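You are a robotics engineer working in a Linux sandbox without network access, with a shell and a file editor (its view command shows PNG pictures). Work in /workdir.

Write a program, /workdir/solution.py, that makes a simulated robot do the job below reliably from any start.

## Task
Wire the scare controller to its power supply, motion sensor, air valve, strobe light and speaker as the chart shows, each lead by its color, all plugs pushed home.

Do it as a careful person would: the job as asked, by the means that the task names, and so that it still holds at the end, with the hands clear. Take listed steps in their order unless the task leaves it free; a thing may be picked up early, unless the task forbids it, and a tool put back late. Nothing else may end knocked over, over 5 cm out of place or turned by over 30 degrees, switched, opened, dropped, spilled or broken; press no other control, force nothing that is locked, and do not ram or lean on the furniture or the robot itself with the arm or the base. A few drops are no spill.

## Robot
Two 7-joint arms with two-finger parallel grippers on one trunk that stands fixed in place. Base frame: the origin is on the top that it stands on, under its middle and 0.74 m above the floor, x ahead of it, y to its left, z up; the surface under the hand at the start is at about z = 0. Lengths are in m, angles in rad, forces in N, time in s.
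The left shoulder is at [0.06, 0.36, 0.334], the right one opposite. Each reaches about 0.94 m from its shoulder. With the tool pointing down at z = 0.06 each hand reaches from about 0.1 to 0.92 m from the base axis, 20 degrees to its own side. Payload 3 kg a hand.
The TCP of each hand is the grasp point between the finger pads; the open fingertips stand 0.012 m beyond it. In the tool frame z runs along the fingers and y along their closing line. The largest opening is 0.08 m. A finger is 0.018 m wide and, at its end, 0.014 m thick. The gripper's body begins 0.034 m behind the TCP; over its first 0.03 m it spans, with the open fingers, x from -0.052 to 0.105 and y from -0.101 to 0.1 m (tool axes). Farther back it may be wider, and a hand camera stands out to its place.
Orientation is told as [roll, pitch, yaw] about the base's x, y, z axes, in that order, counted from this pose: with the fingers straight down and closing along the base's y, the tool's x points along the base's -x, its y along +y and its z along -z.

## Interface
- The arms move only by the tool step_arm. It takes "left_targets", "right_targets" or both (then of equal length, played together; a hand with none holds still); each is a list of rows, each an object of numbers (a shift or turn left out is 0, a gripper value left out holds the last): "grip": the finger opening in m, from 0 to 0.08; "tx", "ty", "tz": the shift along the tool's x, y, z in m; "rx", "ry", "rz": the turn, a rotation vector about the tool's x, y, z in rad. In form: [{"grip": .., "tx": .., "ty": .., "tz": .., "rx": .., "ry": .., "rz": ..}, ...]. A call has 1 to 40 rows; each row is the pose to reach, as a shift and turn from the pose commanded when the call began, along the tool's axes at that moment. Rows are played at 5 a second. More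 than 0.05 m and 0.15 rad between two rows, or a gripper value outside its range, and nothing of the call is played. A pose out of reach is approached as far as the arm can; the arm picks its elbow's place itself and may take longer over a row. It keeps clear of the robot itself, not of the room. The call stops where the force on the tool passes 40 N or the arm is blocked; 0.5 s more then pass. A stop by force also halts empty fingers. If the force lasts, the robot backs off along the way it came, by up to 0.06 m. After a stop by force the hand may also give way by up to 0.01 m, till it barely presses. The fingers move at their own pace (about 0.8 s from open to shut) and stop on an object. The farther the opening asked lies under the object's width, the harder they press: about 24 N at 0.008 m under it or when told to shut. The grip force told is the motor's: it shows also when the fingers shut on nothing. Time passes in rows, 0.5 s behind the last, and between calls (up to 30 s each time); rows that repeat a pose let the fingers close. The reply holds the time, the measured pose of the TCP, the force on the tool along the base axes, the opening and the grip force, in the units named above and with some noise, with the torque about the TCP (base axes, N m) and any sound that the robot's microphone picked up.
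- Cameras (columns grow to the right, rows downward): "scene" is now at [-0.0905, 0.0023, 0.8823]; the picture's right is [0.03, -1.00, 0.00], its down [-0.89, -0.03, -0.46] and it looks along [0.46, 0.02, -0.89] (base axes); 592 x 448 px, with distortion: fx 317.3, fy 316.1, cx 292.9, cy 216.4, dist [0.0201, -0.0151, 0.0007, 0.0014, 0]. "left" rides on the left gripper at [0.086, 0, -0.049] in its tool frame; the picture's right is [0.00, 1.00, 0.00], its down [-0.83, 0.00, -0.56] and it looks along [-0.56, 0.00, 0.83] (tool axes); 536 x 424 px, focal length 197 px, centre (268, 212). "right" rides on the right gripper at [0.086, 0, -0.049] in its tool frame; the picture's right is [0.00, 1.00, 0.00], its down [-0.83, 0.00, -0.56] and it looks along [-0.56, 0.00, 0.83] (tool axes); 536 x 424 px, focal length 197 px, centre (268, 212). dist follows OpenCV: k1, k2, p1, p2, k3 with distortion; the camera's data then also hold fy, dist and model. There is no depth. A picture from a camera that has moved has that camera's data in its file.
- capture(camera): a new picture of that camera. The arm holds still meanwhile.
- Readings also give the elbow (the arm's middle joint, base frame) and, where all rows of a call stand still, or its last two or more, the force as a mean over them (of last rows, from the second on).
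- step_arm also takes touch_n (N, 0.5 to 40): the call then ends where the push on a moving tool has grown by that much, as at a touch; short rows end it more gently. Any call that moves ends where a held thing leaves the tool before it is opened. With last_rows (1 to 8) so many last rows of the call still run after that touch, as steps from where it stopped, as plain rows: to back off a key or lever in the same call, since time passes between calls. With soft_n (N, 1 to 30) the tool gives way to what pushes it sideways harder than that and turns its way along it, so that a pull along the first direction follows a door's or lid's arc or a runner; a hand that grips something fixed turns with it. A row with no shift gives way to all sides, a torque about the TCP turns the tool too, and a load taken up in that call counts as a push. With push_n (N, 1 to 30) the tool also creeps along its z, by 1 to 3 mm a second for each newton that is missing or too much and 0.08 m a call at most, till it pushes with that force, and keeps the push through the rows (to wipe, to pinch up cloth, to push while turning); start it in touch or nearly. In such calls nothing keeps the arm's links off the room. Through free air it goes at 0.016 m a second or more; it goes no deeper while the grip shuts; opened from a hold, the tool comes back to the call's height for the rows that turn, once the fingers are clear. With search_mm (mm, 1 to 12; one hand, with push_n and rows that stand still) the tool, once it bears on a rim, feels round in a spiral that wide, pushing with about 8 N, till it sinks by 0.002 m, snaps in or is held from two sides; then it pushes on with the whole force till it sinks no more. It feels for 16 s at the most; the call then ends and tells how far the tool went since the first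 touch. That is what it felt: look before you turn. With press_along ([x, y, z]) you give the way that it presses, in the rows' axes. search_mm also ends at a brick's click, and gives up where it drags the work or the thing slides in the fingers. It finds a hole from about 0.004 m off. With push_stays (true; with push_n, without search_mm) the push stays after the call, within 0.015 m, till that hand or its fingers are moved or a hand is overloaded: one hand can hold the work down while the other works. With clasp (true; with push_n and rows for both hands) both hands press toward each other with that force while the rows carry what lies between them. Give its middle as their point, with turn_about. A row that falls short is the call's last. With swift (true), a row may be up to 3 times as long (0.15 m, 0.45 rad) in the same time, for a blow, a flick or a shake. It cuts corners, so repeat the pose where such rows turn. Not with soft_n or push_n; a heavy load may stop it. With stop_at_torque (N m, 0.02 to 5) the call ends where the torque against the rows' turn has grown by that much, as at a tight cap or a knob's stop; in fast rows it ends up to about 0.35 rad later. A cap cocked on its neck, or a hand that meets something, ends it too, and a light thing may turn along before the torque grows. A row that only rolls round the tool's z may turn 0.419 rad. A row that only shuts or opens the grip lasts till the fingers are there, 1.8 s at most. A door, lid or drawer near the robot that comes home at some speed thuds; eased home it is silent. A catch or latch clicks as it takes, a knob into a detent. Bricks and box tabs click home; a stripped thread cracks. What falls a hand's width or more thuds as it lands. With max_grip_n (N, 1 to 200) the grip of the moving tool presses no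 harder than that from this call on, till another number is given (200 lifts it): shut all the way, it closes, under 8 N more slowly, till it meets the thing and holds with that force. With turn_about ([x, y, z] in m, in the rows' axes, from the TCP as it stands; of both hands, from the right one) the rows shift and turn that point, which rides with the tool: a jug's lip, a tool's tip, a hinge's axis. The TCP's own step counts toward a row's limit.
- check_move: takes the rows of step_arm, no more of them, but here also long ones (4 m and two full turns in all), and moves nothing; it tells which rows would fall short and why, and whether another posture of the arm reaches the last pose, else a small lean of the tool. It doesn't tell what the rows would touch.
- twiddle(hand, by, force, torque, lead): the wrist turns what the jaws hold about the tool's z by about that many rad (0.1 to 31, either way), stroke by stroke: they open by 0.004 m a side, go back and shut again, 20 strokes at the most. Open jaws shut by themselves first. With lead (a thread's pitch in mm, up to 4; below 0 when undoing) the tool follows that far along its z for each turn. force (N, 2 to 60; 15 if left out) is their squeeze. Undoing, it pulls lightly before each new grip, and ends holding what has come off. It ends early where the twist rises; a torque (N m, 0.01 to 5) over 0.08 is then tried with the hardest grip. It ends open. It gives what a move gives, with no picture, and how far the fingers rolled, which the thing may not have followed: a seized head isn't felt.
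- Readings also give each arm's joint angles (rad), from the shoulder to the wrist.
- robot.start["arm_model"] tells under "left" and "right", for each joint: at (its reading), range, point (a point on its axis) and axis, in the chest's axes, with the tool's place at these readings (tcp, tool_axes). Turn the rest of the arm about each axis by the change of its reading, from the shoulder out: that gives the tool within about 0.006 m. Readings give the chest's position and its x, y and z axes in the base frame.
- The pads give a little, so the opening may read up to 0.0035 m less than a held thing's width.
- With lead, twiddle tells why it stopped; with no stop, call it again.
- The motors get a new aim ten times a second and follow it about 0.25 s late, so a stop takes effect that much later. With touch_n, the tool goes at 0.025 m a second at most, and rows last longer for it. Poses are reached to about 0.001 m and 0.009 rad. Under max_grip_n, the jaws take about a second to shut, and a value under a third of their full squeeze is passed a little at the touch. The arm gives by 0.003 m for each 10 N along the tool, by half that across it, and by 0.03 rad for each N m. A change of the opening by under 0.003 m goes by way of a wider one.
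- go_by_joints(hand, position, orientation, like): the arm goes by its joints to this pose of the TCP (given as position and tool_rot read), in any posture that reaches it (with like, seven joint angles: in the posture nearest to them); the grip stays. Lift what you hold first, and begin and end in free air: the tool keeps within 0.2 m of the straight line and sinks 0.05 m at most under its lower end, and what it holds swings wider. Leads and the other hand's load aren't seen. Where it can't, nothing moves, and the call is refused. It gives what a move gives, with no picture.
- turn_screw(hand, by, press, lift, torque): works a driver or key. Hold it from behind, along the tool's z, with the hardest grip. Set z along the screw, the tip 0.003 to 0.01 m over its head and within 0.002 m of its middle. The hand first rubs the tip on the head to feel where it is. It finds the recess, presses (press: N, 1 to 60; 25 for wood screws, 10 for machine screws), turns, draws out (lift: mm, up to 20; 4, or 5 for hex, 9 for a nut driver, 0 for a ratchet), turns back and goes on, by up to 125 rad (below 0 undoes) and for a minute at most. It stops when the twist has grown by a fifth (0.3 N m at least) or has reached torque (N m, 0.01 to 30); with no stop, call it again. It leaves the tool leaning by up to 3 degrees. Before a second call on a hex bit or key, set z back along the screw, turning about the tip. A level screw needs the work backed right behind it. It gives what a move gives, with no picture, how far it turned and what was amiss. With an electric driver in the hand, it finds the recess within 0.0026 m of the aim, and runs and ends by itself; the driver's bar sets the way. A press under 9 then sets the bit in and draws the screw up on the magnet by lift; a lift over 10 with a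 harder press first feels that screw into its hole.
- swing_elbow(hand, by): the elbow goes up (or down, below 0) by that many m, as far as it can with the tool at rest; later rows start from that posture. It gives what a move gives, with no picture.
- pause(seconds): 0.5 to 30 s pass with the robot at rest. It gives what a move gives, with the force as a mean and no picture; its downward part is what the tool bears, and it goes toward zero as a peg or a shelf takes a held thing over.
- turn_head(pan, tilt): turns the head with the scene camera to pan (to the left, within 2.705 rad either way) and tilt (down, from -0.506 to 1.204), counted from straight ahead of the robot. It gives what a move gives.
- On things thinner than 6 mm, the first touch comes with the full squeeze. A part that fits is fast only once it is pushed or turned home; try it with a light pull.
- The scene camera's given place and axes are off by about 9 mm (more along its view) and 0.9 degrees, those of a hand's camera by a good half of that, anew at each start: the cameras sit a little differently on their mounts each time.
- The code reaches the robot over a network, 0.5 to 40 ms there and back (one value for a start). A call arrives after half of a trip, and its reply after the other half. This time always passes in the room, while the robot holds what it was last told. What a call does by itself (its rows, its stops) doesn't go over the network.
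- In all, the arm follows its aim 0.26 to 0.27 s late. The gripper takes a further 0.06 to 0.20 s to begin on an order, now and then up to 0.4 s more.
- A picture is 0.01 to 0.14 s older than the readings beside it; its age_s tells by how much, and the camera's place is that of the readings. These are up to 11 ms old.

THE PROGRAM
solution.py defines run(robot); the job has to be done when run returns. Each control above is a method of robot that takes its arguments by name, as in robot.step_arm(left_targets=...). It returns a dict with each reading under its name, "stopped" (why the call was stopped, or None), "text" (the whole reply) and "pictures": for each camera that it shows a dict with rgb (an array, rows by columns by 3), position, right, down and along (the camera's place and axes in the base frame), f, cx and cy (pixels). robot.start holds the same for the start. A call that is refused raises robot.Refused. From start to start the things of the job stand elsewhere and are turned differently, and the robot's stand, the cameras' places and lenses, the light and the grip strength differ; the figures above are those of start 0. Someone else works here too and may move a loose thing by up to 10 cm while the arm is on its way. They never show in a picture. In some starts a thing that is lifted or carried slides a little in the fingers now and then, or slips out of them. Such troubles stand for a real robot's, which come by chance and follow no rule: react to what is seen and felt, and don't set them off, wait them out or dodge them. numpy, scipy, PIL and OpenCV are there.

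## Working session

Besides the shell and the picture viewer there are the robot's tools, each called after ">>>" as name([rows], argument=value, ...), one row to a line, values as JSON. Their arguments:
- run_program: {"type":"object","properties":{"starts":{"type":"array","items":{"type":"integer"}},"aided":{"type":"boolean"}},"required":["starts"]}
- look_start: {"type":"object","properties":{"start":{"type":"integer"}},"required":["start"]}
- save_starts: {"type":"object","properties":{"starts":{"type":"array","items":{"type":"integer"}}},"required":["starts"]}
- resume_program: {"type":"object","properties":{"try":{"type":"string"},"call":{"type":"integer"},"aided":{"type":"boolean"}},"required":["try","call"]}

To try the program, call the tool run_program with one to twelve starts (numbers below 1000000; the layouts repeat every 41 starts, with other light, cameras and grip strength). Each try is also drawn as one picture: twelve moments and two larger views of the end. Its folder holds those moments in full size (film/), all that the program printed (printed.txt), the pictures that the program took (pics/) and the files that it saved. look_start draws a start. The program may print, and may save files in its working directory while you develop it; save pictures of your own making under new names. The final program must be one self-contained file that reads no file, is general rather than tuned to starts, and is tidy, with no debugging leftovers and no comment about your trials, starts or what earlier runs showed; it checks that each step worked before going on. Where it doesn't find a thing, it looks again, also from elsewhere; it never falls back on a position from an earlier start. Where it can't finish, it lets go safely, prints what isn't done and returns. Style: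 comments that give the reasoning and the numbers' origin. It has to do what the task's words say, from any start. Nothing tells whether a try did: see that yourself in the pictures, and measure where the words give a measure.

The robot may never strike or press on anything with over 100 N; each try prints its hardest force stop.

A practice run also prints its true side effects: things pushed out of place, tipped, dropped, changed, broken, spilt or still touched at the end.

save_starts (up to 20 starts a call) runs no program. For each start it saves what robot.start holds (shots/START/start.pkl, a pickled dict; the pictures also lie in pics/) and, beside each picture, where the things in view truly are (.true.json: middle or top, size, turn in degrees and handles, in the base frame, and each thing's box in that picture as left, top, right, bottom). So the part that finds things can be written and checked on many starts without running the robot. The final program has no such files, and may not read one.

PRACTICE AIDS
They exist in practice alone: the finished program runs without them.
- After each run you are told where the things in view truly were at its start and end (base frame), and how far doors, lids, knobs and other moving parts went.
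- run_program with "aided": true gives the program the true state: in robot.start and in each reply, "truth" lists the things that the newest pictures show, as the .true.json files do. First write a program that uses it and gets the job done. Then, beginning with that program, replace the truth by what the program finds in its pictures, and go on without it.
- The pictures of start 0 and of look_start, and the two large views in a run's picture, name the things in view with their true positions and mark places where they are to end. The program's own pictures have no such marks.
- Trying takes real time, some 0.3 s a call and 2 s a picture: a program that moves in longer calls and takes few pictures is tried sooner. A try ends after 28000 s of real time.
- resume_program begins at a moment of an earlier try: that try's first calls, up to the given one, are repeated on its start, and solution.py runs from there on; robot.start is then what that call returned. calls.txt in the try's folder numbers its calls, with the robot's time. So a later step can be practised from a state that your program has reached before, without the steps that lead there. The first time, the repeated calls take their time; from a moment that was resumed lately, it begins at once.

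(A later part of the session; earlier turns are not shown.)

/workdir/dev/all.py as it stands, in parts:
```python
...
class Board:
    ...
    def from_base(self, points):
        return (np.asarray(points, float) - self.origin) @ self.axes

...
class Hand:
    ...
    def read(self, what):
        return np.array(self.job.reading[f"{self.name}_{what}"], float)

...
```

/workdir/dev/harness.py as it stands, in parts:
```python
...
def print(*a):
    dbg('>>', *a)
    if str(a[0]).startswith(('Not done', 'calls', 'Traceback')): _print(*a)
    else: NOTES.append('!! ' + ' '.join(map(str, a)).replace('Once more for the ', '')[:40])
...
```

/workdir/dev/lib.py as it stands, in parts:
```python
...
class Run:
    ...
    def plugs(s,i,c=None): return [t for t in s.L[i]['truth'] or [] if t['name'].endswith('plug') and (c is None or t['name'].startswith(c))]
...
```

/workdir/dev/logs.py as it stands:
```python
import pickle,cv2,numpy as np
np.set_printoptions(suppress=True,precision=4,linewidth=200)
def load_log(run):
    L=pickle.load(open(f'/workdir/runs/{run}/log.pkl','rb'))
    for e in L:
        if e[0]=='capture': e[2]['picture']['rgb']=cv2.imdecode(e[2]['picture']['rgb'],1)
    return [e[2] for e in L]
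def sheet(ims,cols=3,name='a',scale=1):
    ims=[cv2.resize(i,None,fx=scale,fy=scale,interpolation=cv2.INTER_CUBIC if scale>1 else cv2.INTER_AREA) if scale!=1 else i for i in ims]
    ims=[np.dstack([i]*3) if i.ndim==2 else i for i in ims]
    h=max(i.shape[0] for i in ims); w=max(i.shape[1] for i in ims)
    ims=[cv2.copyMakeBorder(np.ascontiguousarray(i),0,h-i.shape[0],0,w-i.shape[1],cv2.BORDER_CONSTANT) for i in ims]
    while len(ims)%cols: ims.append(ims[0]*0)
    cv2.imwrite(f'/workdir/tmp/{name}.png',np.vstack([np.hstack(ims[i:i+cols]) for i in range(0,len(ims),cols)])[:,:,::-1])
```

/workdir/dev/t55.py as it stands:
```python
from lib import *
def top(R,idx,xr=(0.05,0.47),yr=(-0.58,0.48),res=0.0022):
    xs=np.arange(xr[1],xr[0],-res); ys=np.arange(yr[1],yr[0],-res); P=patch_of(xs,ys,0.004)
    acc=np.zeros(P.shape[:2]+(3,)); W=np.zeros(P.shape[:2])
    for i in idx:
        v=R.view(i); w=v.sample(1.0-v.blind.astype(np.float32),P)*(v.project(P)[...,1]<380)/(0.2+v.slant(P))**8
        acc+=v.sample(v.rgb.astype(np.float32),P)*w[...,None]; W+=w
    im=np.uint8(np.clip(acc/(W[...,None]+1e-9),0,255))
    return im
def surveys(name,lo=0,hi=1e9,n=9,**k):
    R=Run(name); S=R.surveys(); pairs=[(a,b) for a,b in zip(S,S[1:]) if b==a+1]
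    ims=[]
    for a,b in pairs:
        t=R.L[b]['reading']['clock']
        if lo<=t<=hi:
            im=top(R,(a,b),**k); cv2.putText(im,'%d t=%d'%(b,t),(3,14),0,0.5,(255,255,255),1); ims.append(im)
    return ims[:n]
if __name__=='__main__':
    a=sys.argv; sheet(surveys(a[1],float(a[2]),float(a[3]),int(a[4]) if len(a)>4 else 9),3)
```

```bash
cd /workdir/runs; grep -E '^(==|>>|option black)' 031_start156/log.txt | cut -c1-190 | sed -n '10,80p'; grep -B4 -m2 "out of reach$" 031_start156/log.txt | cut -c1-400
```

```text
option black 0 [ 0.3283 -0.07    0.0073] 87 m0.73 c0.00 pinned -0.016999999999999994 True (4.31, 'cable', 'left', array([ 0.2056, -0.1769,  0.012 , -2.4248,  0.    ,  0.    ]))
option black 3 [ 0.3008 -0.5431  0.0069] -95 m0.85 c0.00 pinned None False (3.48, 'cable', 'left', array([ 0.2812, -0.2173,  0.012 , -1.5108,  0.    ,  0.    ]))
== no top view
== step 489.3 black 3 cable l move 3.48
== step 538.6 green 4 across r in 0.68
== step 607.5 green 9 across l in 0.96
option black 0 [ 0.3155 -0.1048  0.0072] 81 m0.71 c0.13 pinned None False (4.28, 'across', 'right', None)
option black 3 [ 0.2785 -0.4128  0.0069] -36 m0.84 c0.00 pinned None False (0.63, 'across', 'left', None)
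option black 0 [ 0.3155 -0.1048  0.0072] 81 m0.71 c0.13 pinned None False (4.18, 'across', 'right', None)
option black 3 [ 0.2787 -0.4134  0.007 ] -33 m0.82 c0.00 pinned None False (0.41, 'across', 'left', None)
== step 671.8 black 3 across l in 0.41
>> Once more for the black lead: a pose is out of reach
option black 0 [ 0.3155 -0.1056  0.0072] 82 m0.71 c0.13 pinned None False (6.78, 'askew', 'left', array([0.2903, 0.064 , 0.0158, 1.4298, 0.09  , 0.    ]))
option black 3 [ 0.2801 -0.4125  0.0069] -33 m0.83 c0.00 pinned None False (1.86, 'along', 'left', array([ 0.3217, -0.3636,  0.0219, -2.1456,  0.09  ,  0.    ]))
option black 0 [ 0.3155 -0.1056  0.0072] 82 m0.71 c0.13 pinned None False (6.73, 'askew', 'right', array([0.2153, 0.004 , 0.0158, 1.4298, 0.09  , 0.    ]))
option black 3 [ 0.2802 -0.4132  0.007 ] -30 m0.82 c0.00 pinned None False (1.9, 'across', 'left', None)
== step 732.3 black 3 across l in 1.9
>> Once more for the black lead: a pose is out of reach
option black 0 [ 0.3155 -0.1058  0.0072] 83 m0.72 c0.15 pinned None False (5.31, 'cable', 'left', array([ 0.1251, -0.1147,  0.012 , -3.095 ,  0.    ,  0.    ]))
option black 3 [ 0.2794 -0.4123  0.0069] -32 m0.84 c0.00 pinned None False (1.88, 'along', 'left', array([ 0.3217, -0.3636,  0.0218, -2.1255,  0.09  ,  0.    ]))
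option black 0 [ 0.3155 -0.1058  0.0072] 83 m0.72 c0.15 pinned None False (5.41, 'cable', 'left', array([ 0.1251, -0.1147,  0.012 , -3.095 ,  0.    ,  0.    ]))
option black 3 [ 0.2787 -0.4123  0.007 ] -29 m0.82 c0.00 pinned None False (1.95, 'along', 'left', array([ 0.3216, -0.3636,  0.0219, -2.0785,  0.09  ,  0.    ]))
== step 792.8 black 3 along l move 1.95
option black 0 [ 0.3156 -0.1053  0.0072] 82 m0.72 c0.14 pinned None False (6.82, 'askew', 'left', array([0.2903, 0.064 , 0.0158, 1.4324, 0.09  , 0.    ]))
option black 3 [ 0.3236 -0.3654  0.0069] -4 m0.82 c0.00 pinned None False (0.07, 'across', 'left', None)
option black 0 [ 0.3156 -0.1053  0.0072] 82 m0.72 c0.14 pinned None False (6.77, 'askew', 'right', array([0.2153, 0.004 , 0.0158, 1.4324, 0.09  , 0.    ]))
option black 3 [ 0.323  -0.3662  0.007 ] -6 m0.83 c0.00 pinned None False (0.17, 'across', 'left', None)
== step 852.0 black 3 across l in 0.17
option black 0 [ 0.3289 -0.0974  0.0068] 74 m0.63 c0.00 pinned None False (3.14, 'along', 'left', array([ 0.2178,  0.0101,  0.022 , -0.0805,  0.09  ,  0.    ]))
option black 0 [ 0.3218 -0.1058  0.0073] -136 m0.66 c0.13 pinned -0.014999999999999993 True (8.11, 'askew', 'left', array([ 0.2188, -0.0621,  0.0158, -2.3724,  0.09  ,  0.    ]))
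== step 920.2 black 0 askew l move 8.11
>> Once more for the black lead: it snagged on something
option black 0 [ 0.3223 -0.1046  0.0068] 65 m0.67 c0.00 pinned 0.04 False (6.0, 'across', 'left', None)
option black 0 [ 0.3184 -0.1065  0.0075] -129 m0.65 c0.00 pinned 0.04 False (5.39, 'across', 'right', None)
== step 962.6 black 0 across r in 5.39
>> Once more for the black lead: it snagged on something
option black 0 [ 0.3218 -0.1034  0.0078] -117 m0.69 c0.00 pinned 0.04 False (6.21, 'along', 'right', array([ 0.2242, -0.0238,  0.021 ,  2.6715,  0.25  ,  0.    ]))
option black 0 [ 0.3243 -0.1027  0.007 ] -110 m0.71 c0.00 pinned 0.04 False (6.76, 'along', 'left', array([ 0.2177, -0.0653,  0.0223, -0.3423,  0.09  ,  0.    ]))
== step 1023.5 black 0 along l move 6.76
>> Once more for the black lead: the fingers shut to 0.0080 m
option black 0 [ 0.3161 -0.1174  0.0071] -120 m0.66 c0.00 pinned 0.04 False (6.83, 'across', 'right', None)
option black 0 [ 0.314  -0.1121  0.0074] -122 m0.61 c0.00 pinned 0.04 False (6.73, 'across', 'right', None)
== step 1068.1 black 0 across r in 6.73
>> Once more for the black lead: it snagged on something
== hooked [ 0.32 -0.11  0.17] [ 1.   0.8 -0. ]
== hooked [ 0.34 -0.09  0.19] [ 0.7  1.7 -0. ]
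== hooked [ 0.35 -0.07  0.21] [ 0.6  0.  -0. ]
== hooked [ 0.36 -0.07  0.22] [-0.1  1.2 -0. ]
== doubt [3]
== absent 3
option black 0 [0.4131 0.0134 0.007 ] 57 m0.82 c0.09 pinned 0.04 True (3.83, 'cable', 'left', array([ 0.1427, -0.0938,  0.012 ,  0.3775,  0.    ,  0.    ]))
option black 3 [ 0.3651 -0.0529  0.007 ] 40 m0.82 c0.00 pinned None False (5.12, 'across', 'right', None)
option black 0 [0.4133 0.0145 0.0072] 48 m0.76 c0.00 pinned 0.04 True (3.53, 'cable', 'left', array([ 0.1465, -0.0927,  0.012 ,  0.382 ,  0.    ,  0.    ]))
option black 3 [ 0.3602 -0.0489  0.0071] 32 m0.79 c0.00 pinned 0.04300000000000006 True (3.78, 'cable', 'left', array([ 0.1399, -0.1648,  0.012 , -2.6572,  0.    ,  0.    ]))
option black 0 [0.4133 0.0145 0.0072] 48 m0.76 c0.00 pinned 0.04 True (3.75, 'cable', 'left', array([ 0.1255, -0.0668,  0.012 ,  0.2754,  0.    ,  0.    ]))
option black 3 [ 0.3682 -0.0456  0.0071] 35 m0.84 c0.00 pinned None False (5.23, 'across', 'left', None)
== step 1182.8 black 0 cable l move 3.75
>> Once more for the black lead: the fingers shut to 0.0000 m
== step 1211.8 red 7 across l in 0.24
== step 1263.8 red 6 across r in 0.32
option black 0 [0.4063 0.0132 0.0069] 72 m0.78 c0.10 pinned 0.04 True (4.28, 'cable', 'left', array([ 0.1339, -0.1612,  0.012 , -2.5722,  0.    ,  0.    ]))
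option black 3 [ 0.3648 -0.0384  0.0071] 63 m0.74 c0.00 pinned None False (3.0, 'along', 'right', array([ 0.2749, -0.0341,  0.022 , -0.467 ,  0.09  ,  0.    ]))
option black 0 [0.4067 0.0141 0.007 ] 72 m0.77 c0.14 pinned 0.04 True (4.54, 'cable', 'left', array([ 0.1002, -0.1519,  0.012 , -2.645 ,  0.    ,  0.    ]))
option black 3 [ 0.3656 -0.0356  0.0072] 73 m0.70 c0.00 pinned None False (3.18, 'along', 'right', array([ 0.2298, -0.0193,  0.0222, -0.298 ,  0.09  ,  0.    ]))
== step 1332.4 black 3 along r move 3.18
>> Once more for the black lead: the fingers shut to 0.0040 m
option black 0 [ 0.4171 -0.014   0.0069] 56 m0.81 c0.00 pinned 0.04 False (3.92, 'cable', 'left', array([ 0.1035, -0.1462,  0.012 ,  0.399 ,  0.    ,  0.    ]))
option black 3 [ 0.3655 -0.0305  0.007 ] 76 m0.70 c0.00 pinned None False (4.48, 'askew', 'right', array([0.2305, 0.0078, 0.0169, 1.3272, 0.25  , 0.    ]))
option black 0 [ 0.4178 -0.0129  0.0071] 42 m0.73 c0.00 pinned 0.04 False (3.57, 'cable', 'left', array([ 0.1075, -0.1453,  0.012 ,  0.4033,  0.    ,  0.    ]))
option black 3 [ 0.3661 -0.0288  0.0072] 66 m0.69 c0.00 pinned None False (4.5, 'along', 'left', array([ 0.2749, -0.0342,  0.0222, -0.4201,  0.09  ,  0.    ]))
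option black 0 [ 0.4178 -0.0129  0.0071] 42 m0.73 c0.00 pinned 0.04 False (3.57, 'cable', 'left', array([ 0.0965, -0.1537,  0.012 , -2.7285,  0.    ,  0.    ]))
    #354 l t=689.8 [0.278, -0.4134, 0.033] [0.002, -0.169, -0.59] F [0.6, -0.3, 0.6] w 0.0284 g 0.1    
    #355 l t=692.4 [0.2766, -0.4122, 0.0135] [-0.002, -0.169, -0.586] F [0.3, 0.5, 0.1] w 0.0284 g 0.0 {'touch_n': 3.0}   
    #356 l t=693.3 [0.2769, -0.4122, 0.0135] [0.0, -0.169, -0.586] F [2.2, 0.0, 2.3] w 0.0133 g 32.7    
    #357 l t=696.6 [0.2674, -0.4072, 0.0796] [-0.002, -0.169, -0.586] F [1.1, 0.2, 0.3] w 0.0133 g 32.3 {'touch_n': 4.0}  left hand out of reach, approached as far as the arm can: row 5 (row 5: the arm would meet the robot's body; short by 0.007 m and 0.0 rad) 
>> Once more for the black lead: a pose is out of reach
--
    #384 l t=751.5 [0.2778, -0.4133, 0.0323] [0.0, -0.176, -0.525] F [0.4, 0.2, -0.1] w 0.0282 g 0.0    
    #385 l t=754.0 [0.2756, -0.4106, 0.0146] [0.007, -0.168, -0.527] F [-0.1, 0.0, 0.4] w 0.0282 g 0.0 {'touch_n': 3.0}   
    #386 l t=755.2 [0.2757, -0.4106, 0.0148] [0.007, -0.168, -0.527] F [-0.3, -0.5, 0.3] w 0.0132 g 33.3    
    #387 l t=758.1 [0.2706, -0.4072, 0.0675] [0.005, -0.167, -0.527] F [0.2, -0.5, -0.3] w 0.0132 g 33.2 {'touch_n': 4.0}  left hand out of reach, approached as far as the arm can: row 4 (row 4: the arm would meet the robot's body; short by 0.02 m and 0.0 rad) 
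>> Once more for the black lead: a pose is out of reach
```

```bash
cd /workdir/runs; grep -E '^(==|>>|option black)' 031_start157/log.txt | cut -c1-190 | tail -32;  grep -E '^(==|>>|option black)' 031_start74/log.txt | cut -c1-190 | sed -n '12,30p'; cd ../dev; python3 - <<'E'
from t55 import *
sheet(surveys('031_start157',850,1300,6)+surveys('031_start156',420,930,9)[::2][:6]+surveys('031_start74',600,800,1),3)
E
```

```text
option black 3 [ 0.1879 -0.2617  0.007 ] -86 m0.80 c0.00 pinned None False (1.77, 'along', 'left', array([ 0.2661, -0.2349,  0.0212, -3.0721,  0.33  ,  0.    ]))
== step 859.6 black 0 across r in 0.25
>> Once more for the black lead: the arm can't make that move
option black 0 [0.1509 0.2103 0.0075] 97 m0.77 c0.00 pinned None False (1.9, 'cable', 'right', array([0.131 , 0.1132, 0.012 , 1.688 , 0.    , 0.    ]))
option black 3 [ 0.1882 -0.2608  0.007 ] -87 m0.82 c0.00 pinned None False (1.74, 'along', 'left', array([ 0.1911, -0.22  ,  0.0212, -3.0819,  0.33  ,  0.    ]))
option black 0 [0.1498 0.2109 0.0065] 98 m0.78 c0.00 pinned None False (2.01, 'cable', 'right', array([0.1318, 0.1133, 0.012 , 1.7061, 0.    , 0.    ]))
option black 3 [ 0.187  -0.2625  0.007 ] -85 m0.86 c0.00 pinned None False (1.73, 'along', 'left', array([ 0.2671, -0.2348,  0.0208, -3.0622,  0.4   ,  0.    ]))
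== step 881.4 black 3 along l move 1.73
option black 0 [0.1494 0.2142 0.0069] 91 m0.75 c0.00 pinned None False (1.99, 'cable', 'right', array([0.1266, 0.1169, 0.012 , 1.5824, 0.    , 0.    ]))
option black 3 [ 0.2637 -0.2372  0.007 ] -78 m0.80 c0.00 pinned None False (0.53, 'across', 'left', None)
option black 0 [0.1494 0.2142 0.0069] 91 m0.75 c0.00 pinned None False (1.99, 'cable', 'right', array([0.1266, 0.1169, 0.012 , 1.5824, 0.    , 0.    ]))
option black 3 [ 0.2635 -0.2381  0.007 ] -79 m0.83 c0.00 pinned None False (0.22, 'across', 'left', None)
== step 929.4 black 3 across l in 0.22
option black 0 [0.146  0.2369 0.007 ] 76 m0.78 c0.00 pinned None False (2.46, 'cable', 'right', array([0.318 , 0.2561, 0.012 , 3.2531, 0.    , 0.    ]))
== no top view
== step 985.1 black 0 cable r move 2.46
option black 0 [0.2058 0.3555 0.0067] 162 m0.88 c0.00 pinned None False (2.3, 'cable', 'right', array([ 0.3338,  0.2726,  0.012 , -0.5747,  0.    ,  0.    ]))
option black 0 [0.2056 0.3562 0.007 ] 163 m0.88 c0.00 pinned None False (2.29, 'cable', 'right', array([ 0.3331,  0.2724,  0.012 , -0.5818,  0.    ,  0.    ]))
option black 0 [0.2056 0.3562 0.007 ] 163 m0.88 c0.00 pinned None False (2.29, 'cable', 'right', array([ 0.333 ,  0.2724,  0.012 , -0.5818,  0.    ,  0.    ]))
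== step 1053.8 black 0 cable r move 2.29
option black 0 [0.2402 0.382  0.0072] 130 m0.88 c0.00 pinned None False (2.53, 'cable', 'right', array([0.2841, 0.3078, 0.012 , 2.2776, 0.    , 0.    ]))
== no top view
== step 1086.4 black 0 cable r move 2.53
option black 0 [0.2442 0.373  0.0069] 123 m0.89 c0.00 pinned None False (2.86, 'cable', 'right', array([0.315 , 0.2901, 0.012 , 2.1489, 0.    , 0.    ]))
option black 0 [0.244  0.3729 0.007 ] 123 m0.93 c0.00 pinned None False (2.91, 'cable', 'right', array([0.3177, 0.2508, 0.012 , 2.1139, 0.    , 0.    ]))
option black 0 [0.244  0.3729 0.007 ] 123 m0.93 c0.00 pinned None False (2.79, 'cable', 'right', array([0.3069, 0.2863, 0.012 , 2.1385, 0.    , 0.    ]))
== step 1137.9 black 0 cable r move 2.79
option black 0 [0.2717 0.3552 0.0069] 119 m0.88 c0.00 pinned None False (0.0, 'across', 'right', None)
option black 0 [0.2717 0.3553 0.007 ] 119 m0.94 c0.00 pinned None False (0.0, 'across', 'right', None)
== step 1182.5 black 0 across r in 0.0
>> All ten plugs sit where the chart shows them, and each was pressed home.
>> calls 706 checks 23 real s 1743 clock 1351.3 elbow -0.3648
option black 0 [ 0.3198 -0.1001  0.007 ] 49 m0.65 c0.00 pinned None False (1.95, 'across', 'left', None)
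option black 3 [ 0.3015 -0.5473  0.0068] -104 m0.85 c0.00 pinned None False (3.99, 'cable', 'left', array([ 0.2812, -0.2146,  0.012 , -1.51  ,  0.    ,  0.    ]))
option black 0 [ 0.3116 -0.1029  0.007 ] 46 m0.73 c0.19 pinned None False (3.82, 'across', 'left', None)
option black 3 [ 0.3015 -0.5473  0.0068] -104 m0.85 c0.00 pinned None False (3.96, 'cable', 'left', array([ 0.2812, -0.2146,  0.012 , -1.51  ,  0.    ,  0.    ]))
== step 642.4 black 0 across l in 3.82
>> Once more for the black lead: it snagged on something
option black 0 [ 0.3187 -0.0528  0.006 ] 85 m0.00 c0.00 pinned 0.04700000000000006 True None
option black 3 [ 0.3038 -0.5453  0.0066] -85 m0.86 c0.00 pinned None False (3.37, 'cable', 'left', array([ 0.2802, -0.2325,  0.012 , -1.4957,  0.    ,  0.    ]))
== no top view
== step 682.0 black 3 cable l move 3.37
option black 0 [ 0.3277 -0.1245  0.007 ] -19 m0.78 c0.00 pinned 0.04 True (2.3, 'cable', 'left', array([ 0.1207, -0.0405,  0.012 , -3.527 ,  0.    ,  0.    ]))
option black 3 [ 0.3022 -0.3508  0.0069] -40 m0.83 c0.00 pinned None False (3.84, 'across', 'left', None)
option black 0 [ 0.3279 -0.1246  0.007 ] -18 m0.86 c0.00 pinned 0.04 True (2.18, 'cable', 'left', array([ 0.1203, -0.0683,  0.012 , -3.4068,  0.    ,  0.    ]))
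option black 3 [ 0.3022 -0.3508  0.0069] -40 m0.83 c0.00 pinned None False (3.84, 'across', 'left', None)
option black 0 [ 0.3279 -0.1246  0.007 ] -18 m0.86 c0.00 pinned 0.04 True (2.18, 'cable', 'left', array([ 0.1202, -0.0682,  0.012 , -3.4068,  0.    ,  0.    ]))
option black 3 [ 0.3022 -0.3508  0.0069] -40 m0.83 c0.00 pinned None False (3.84, 'across', 'left', None)
== step 729.6 black 0 cable l move 2.18
option black 0 [ 0.2107 -0.0823  0.0068] -17 m0.81 c0.00 pinned None False (0.2, 'across', 'left', None)
option black 3 [ 0.2769 -0.3304  0.0069] -45 m0.82 c0.00 pinned None False (1.52, 'along', 'left', array([ 0.3072, -0.3635,  0.0218, -2.3489,  0.09  ,  0.    ]))
```

View /workdir/tmp/a.png

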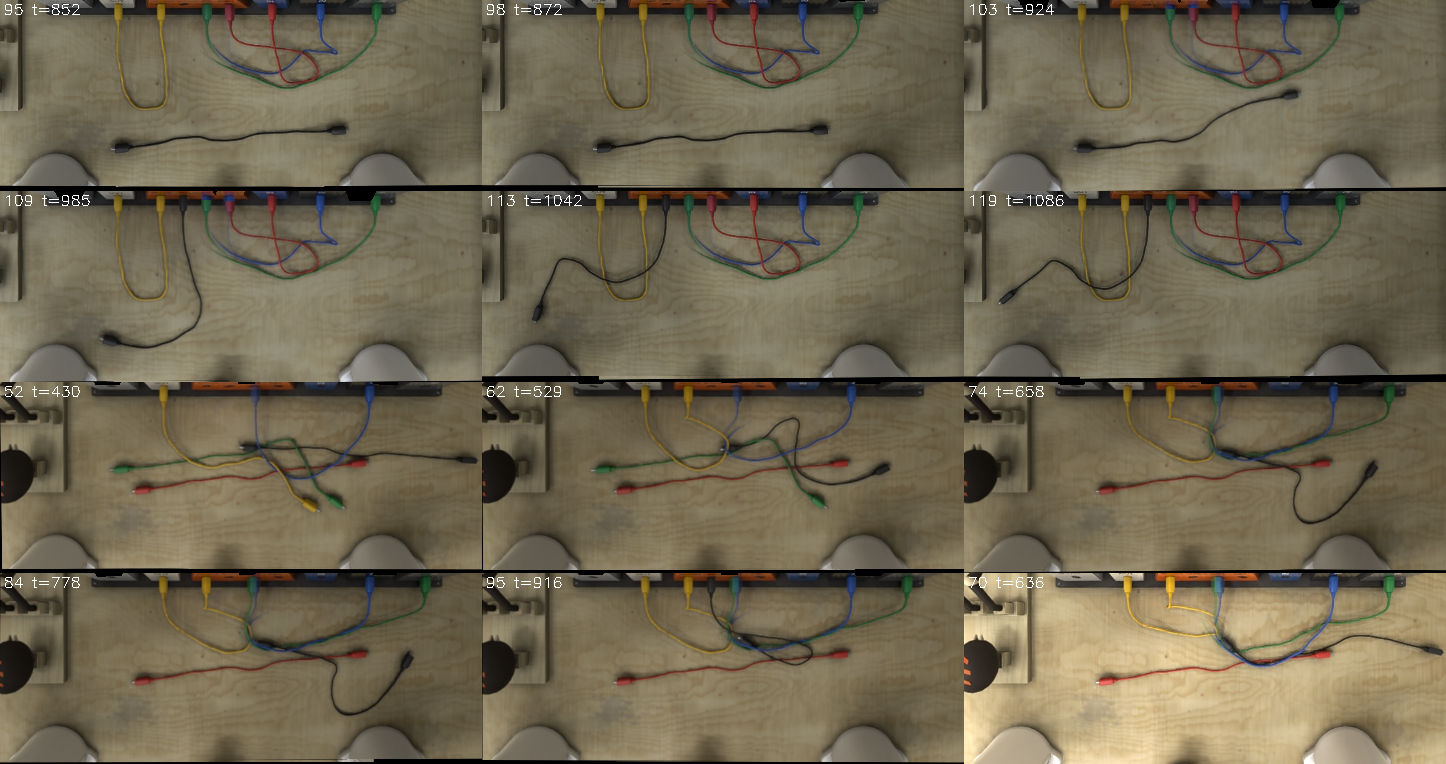

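```bash
cd /workdir/dev; cat > t79.py <<'E'
from lib import *
import glob
names={int(f.split('/')[3][9:])%41:f.split('/')[3] for f in sorted(glob.glob('/workdir/runs/0[123][0-9]_*/log.txt')) if int(f.split('/')[3][:3])>=17 and 'sockets' in open(f).read() and 'ERR' in open(f).read()}
for k in sorted(names):
    R=Run(names[k]); S=R.surveys(); a,b=[(a,b) for a,b in zip(S,S[1:]) if b==a+1][0]
    P={(t['name'].split()[0],tuple(np.round(R.board.from_base(np.array(t['centre']))[:2],2))) for i in (a,b) for t in R.plugs(i)}
    print(k,[(c,float(-p[0]),float(p[1])) for c,p in sorted(P) if 0.11<-p[0]<0.18 and abs(p[1])<0.135])
E
python3 t79.py
```

```text
0 [('red', 0.17, 0.09)]
1 []
2 []
3 [('red', 0.16, 0.11)]
4 []
5 []
6 [('red', 0.14, 0.03)]
7 [('red', 0.15, 0.06)]
8 [('red', 0.17, 0.11)]
9 [('red', 0.16, 0.09)]
10 []
11 []
12 []
13 []
14 [('red', 0.14, 0.06)]
15 []
16 []
17 []
18 []
19 []
20 [('black', 0.16, -0.02), ('red', 0.13, 0.07)]
21 []
22 []
23 [('black', 0.17, -0.02)]
24 []
25 []
26 []
27 [('black', 0.17, 0.01)]
28 [('red', 0.14, 0.08)]
29 [('red', 0.16, 0.06)]
30 []
31 []
32 [('red', 0.14, 0.08)]
33 [('black', 0.13, -0.01)]
34 []
35 []
36 []
37 []
38 [('red', 0.13, 0.07)]
39 []
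```

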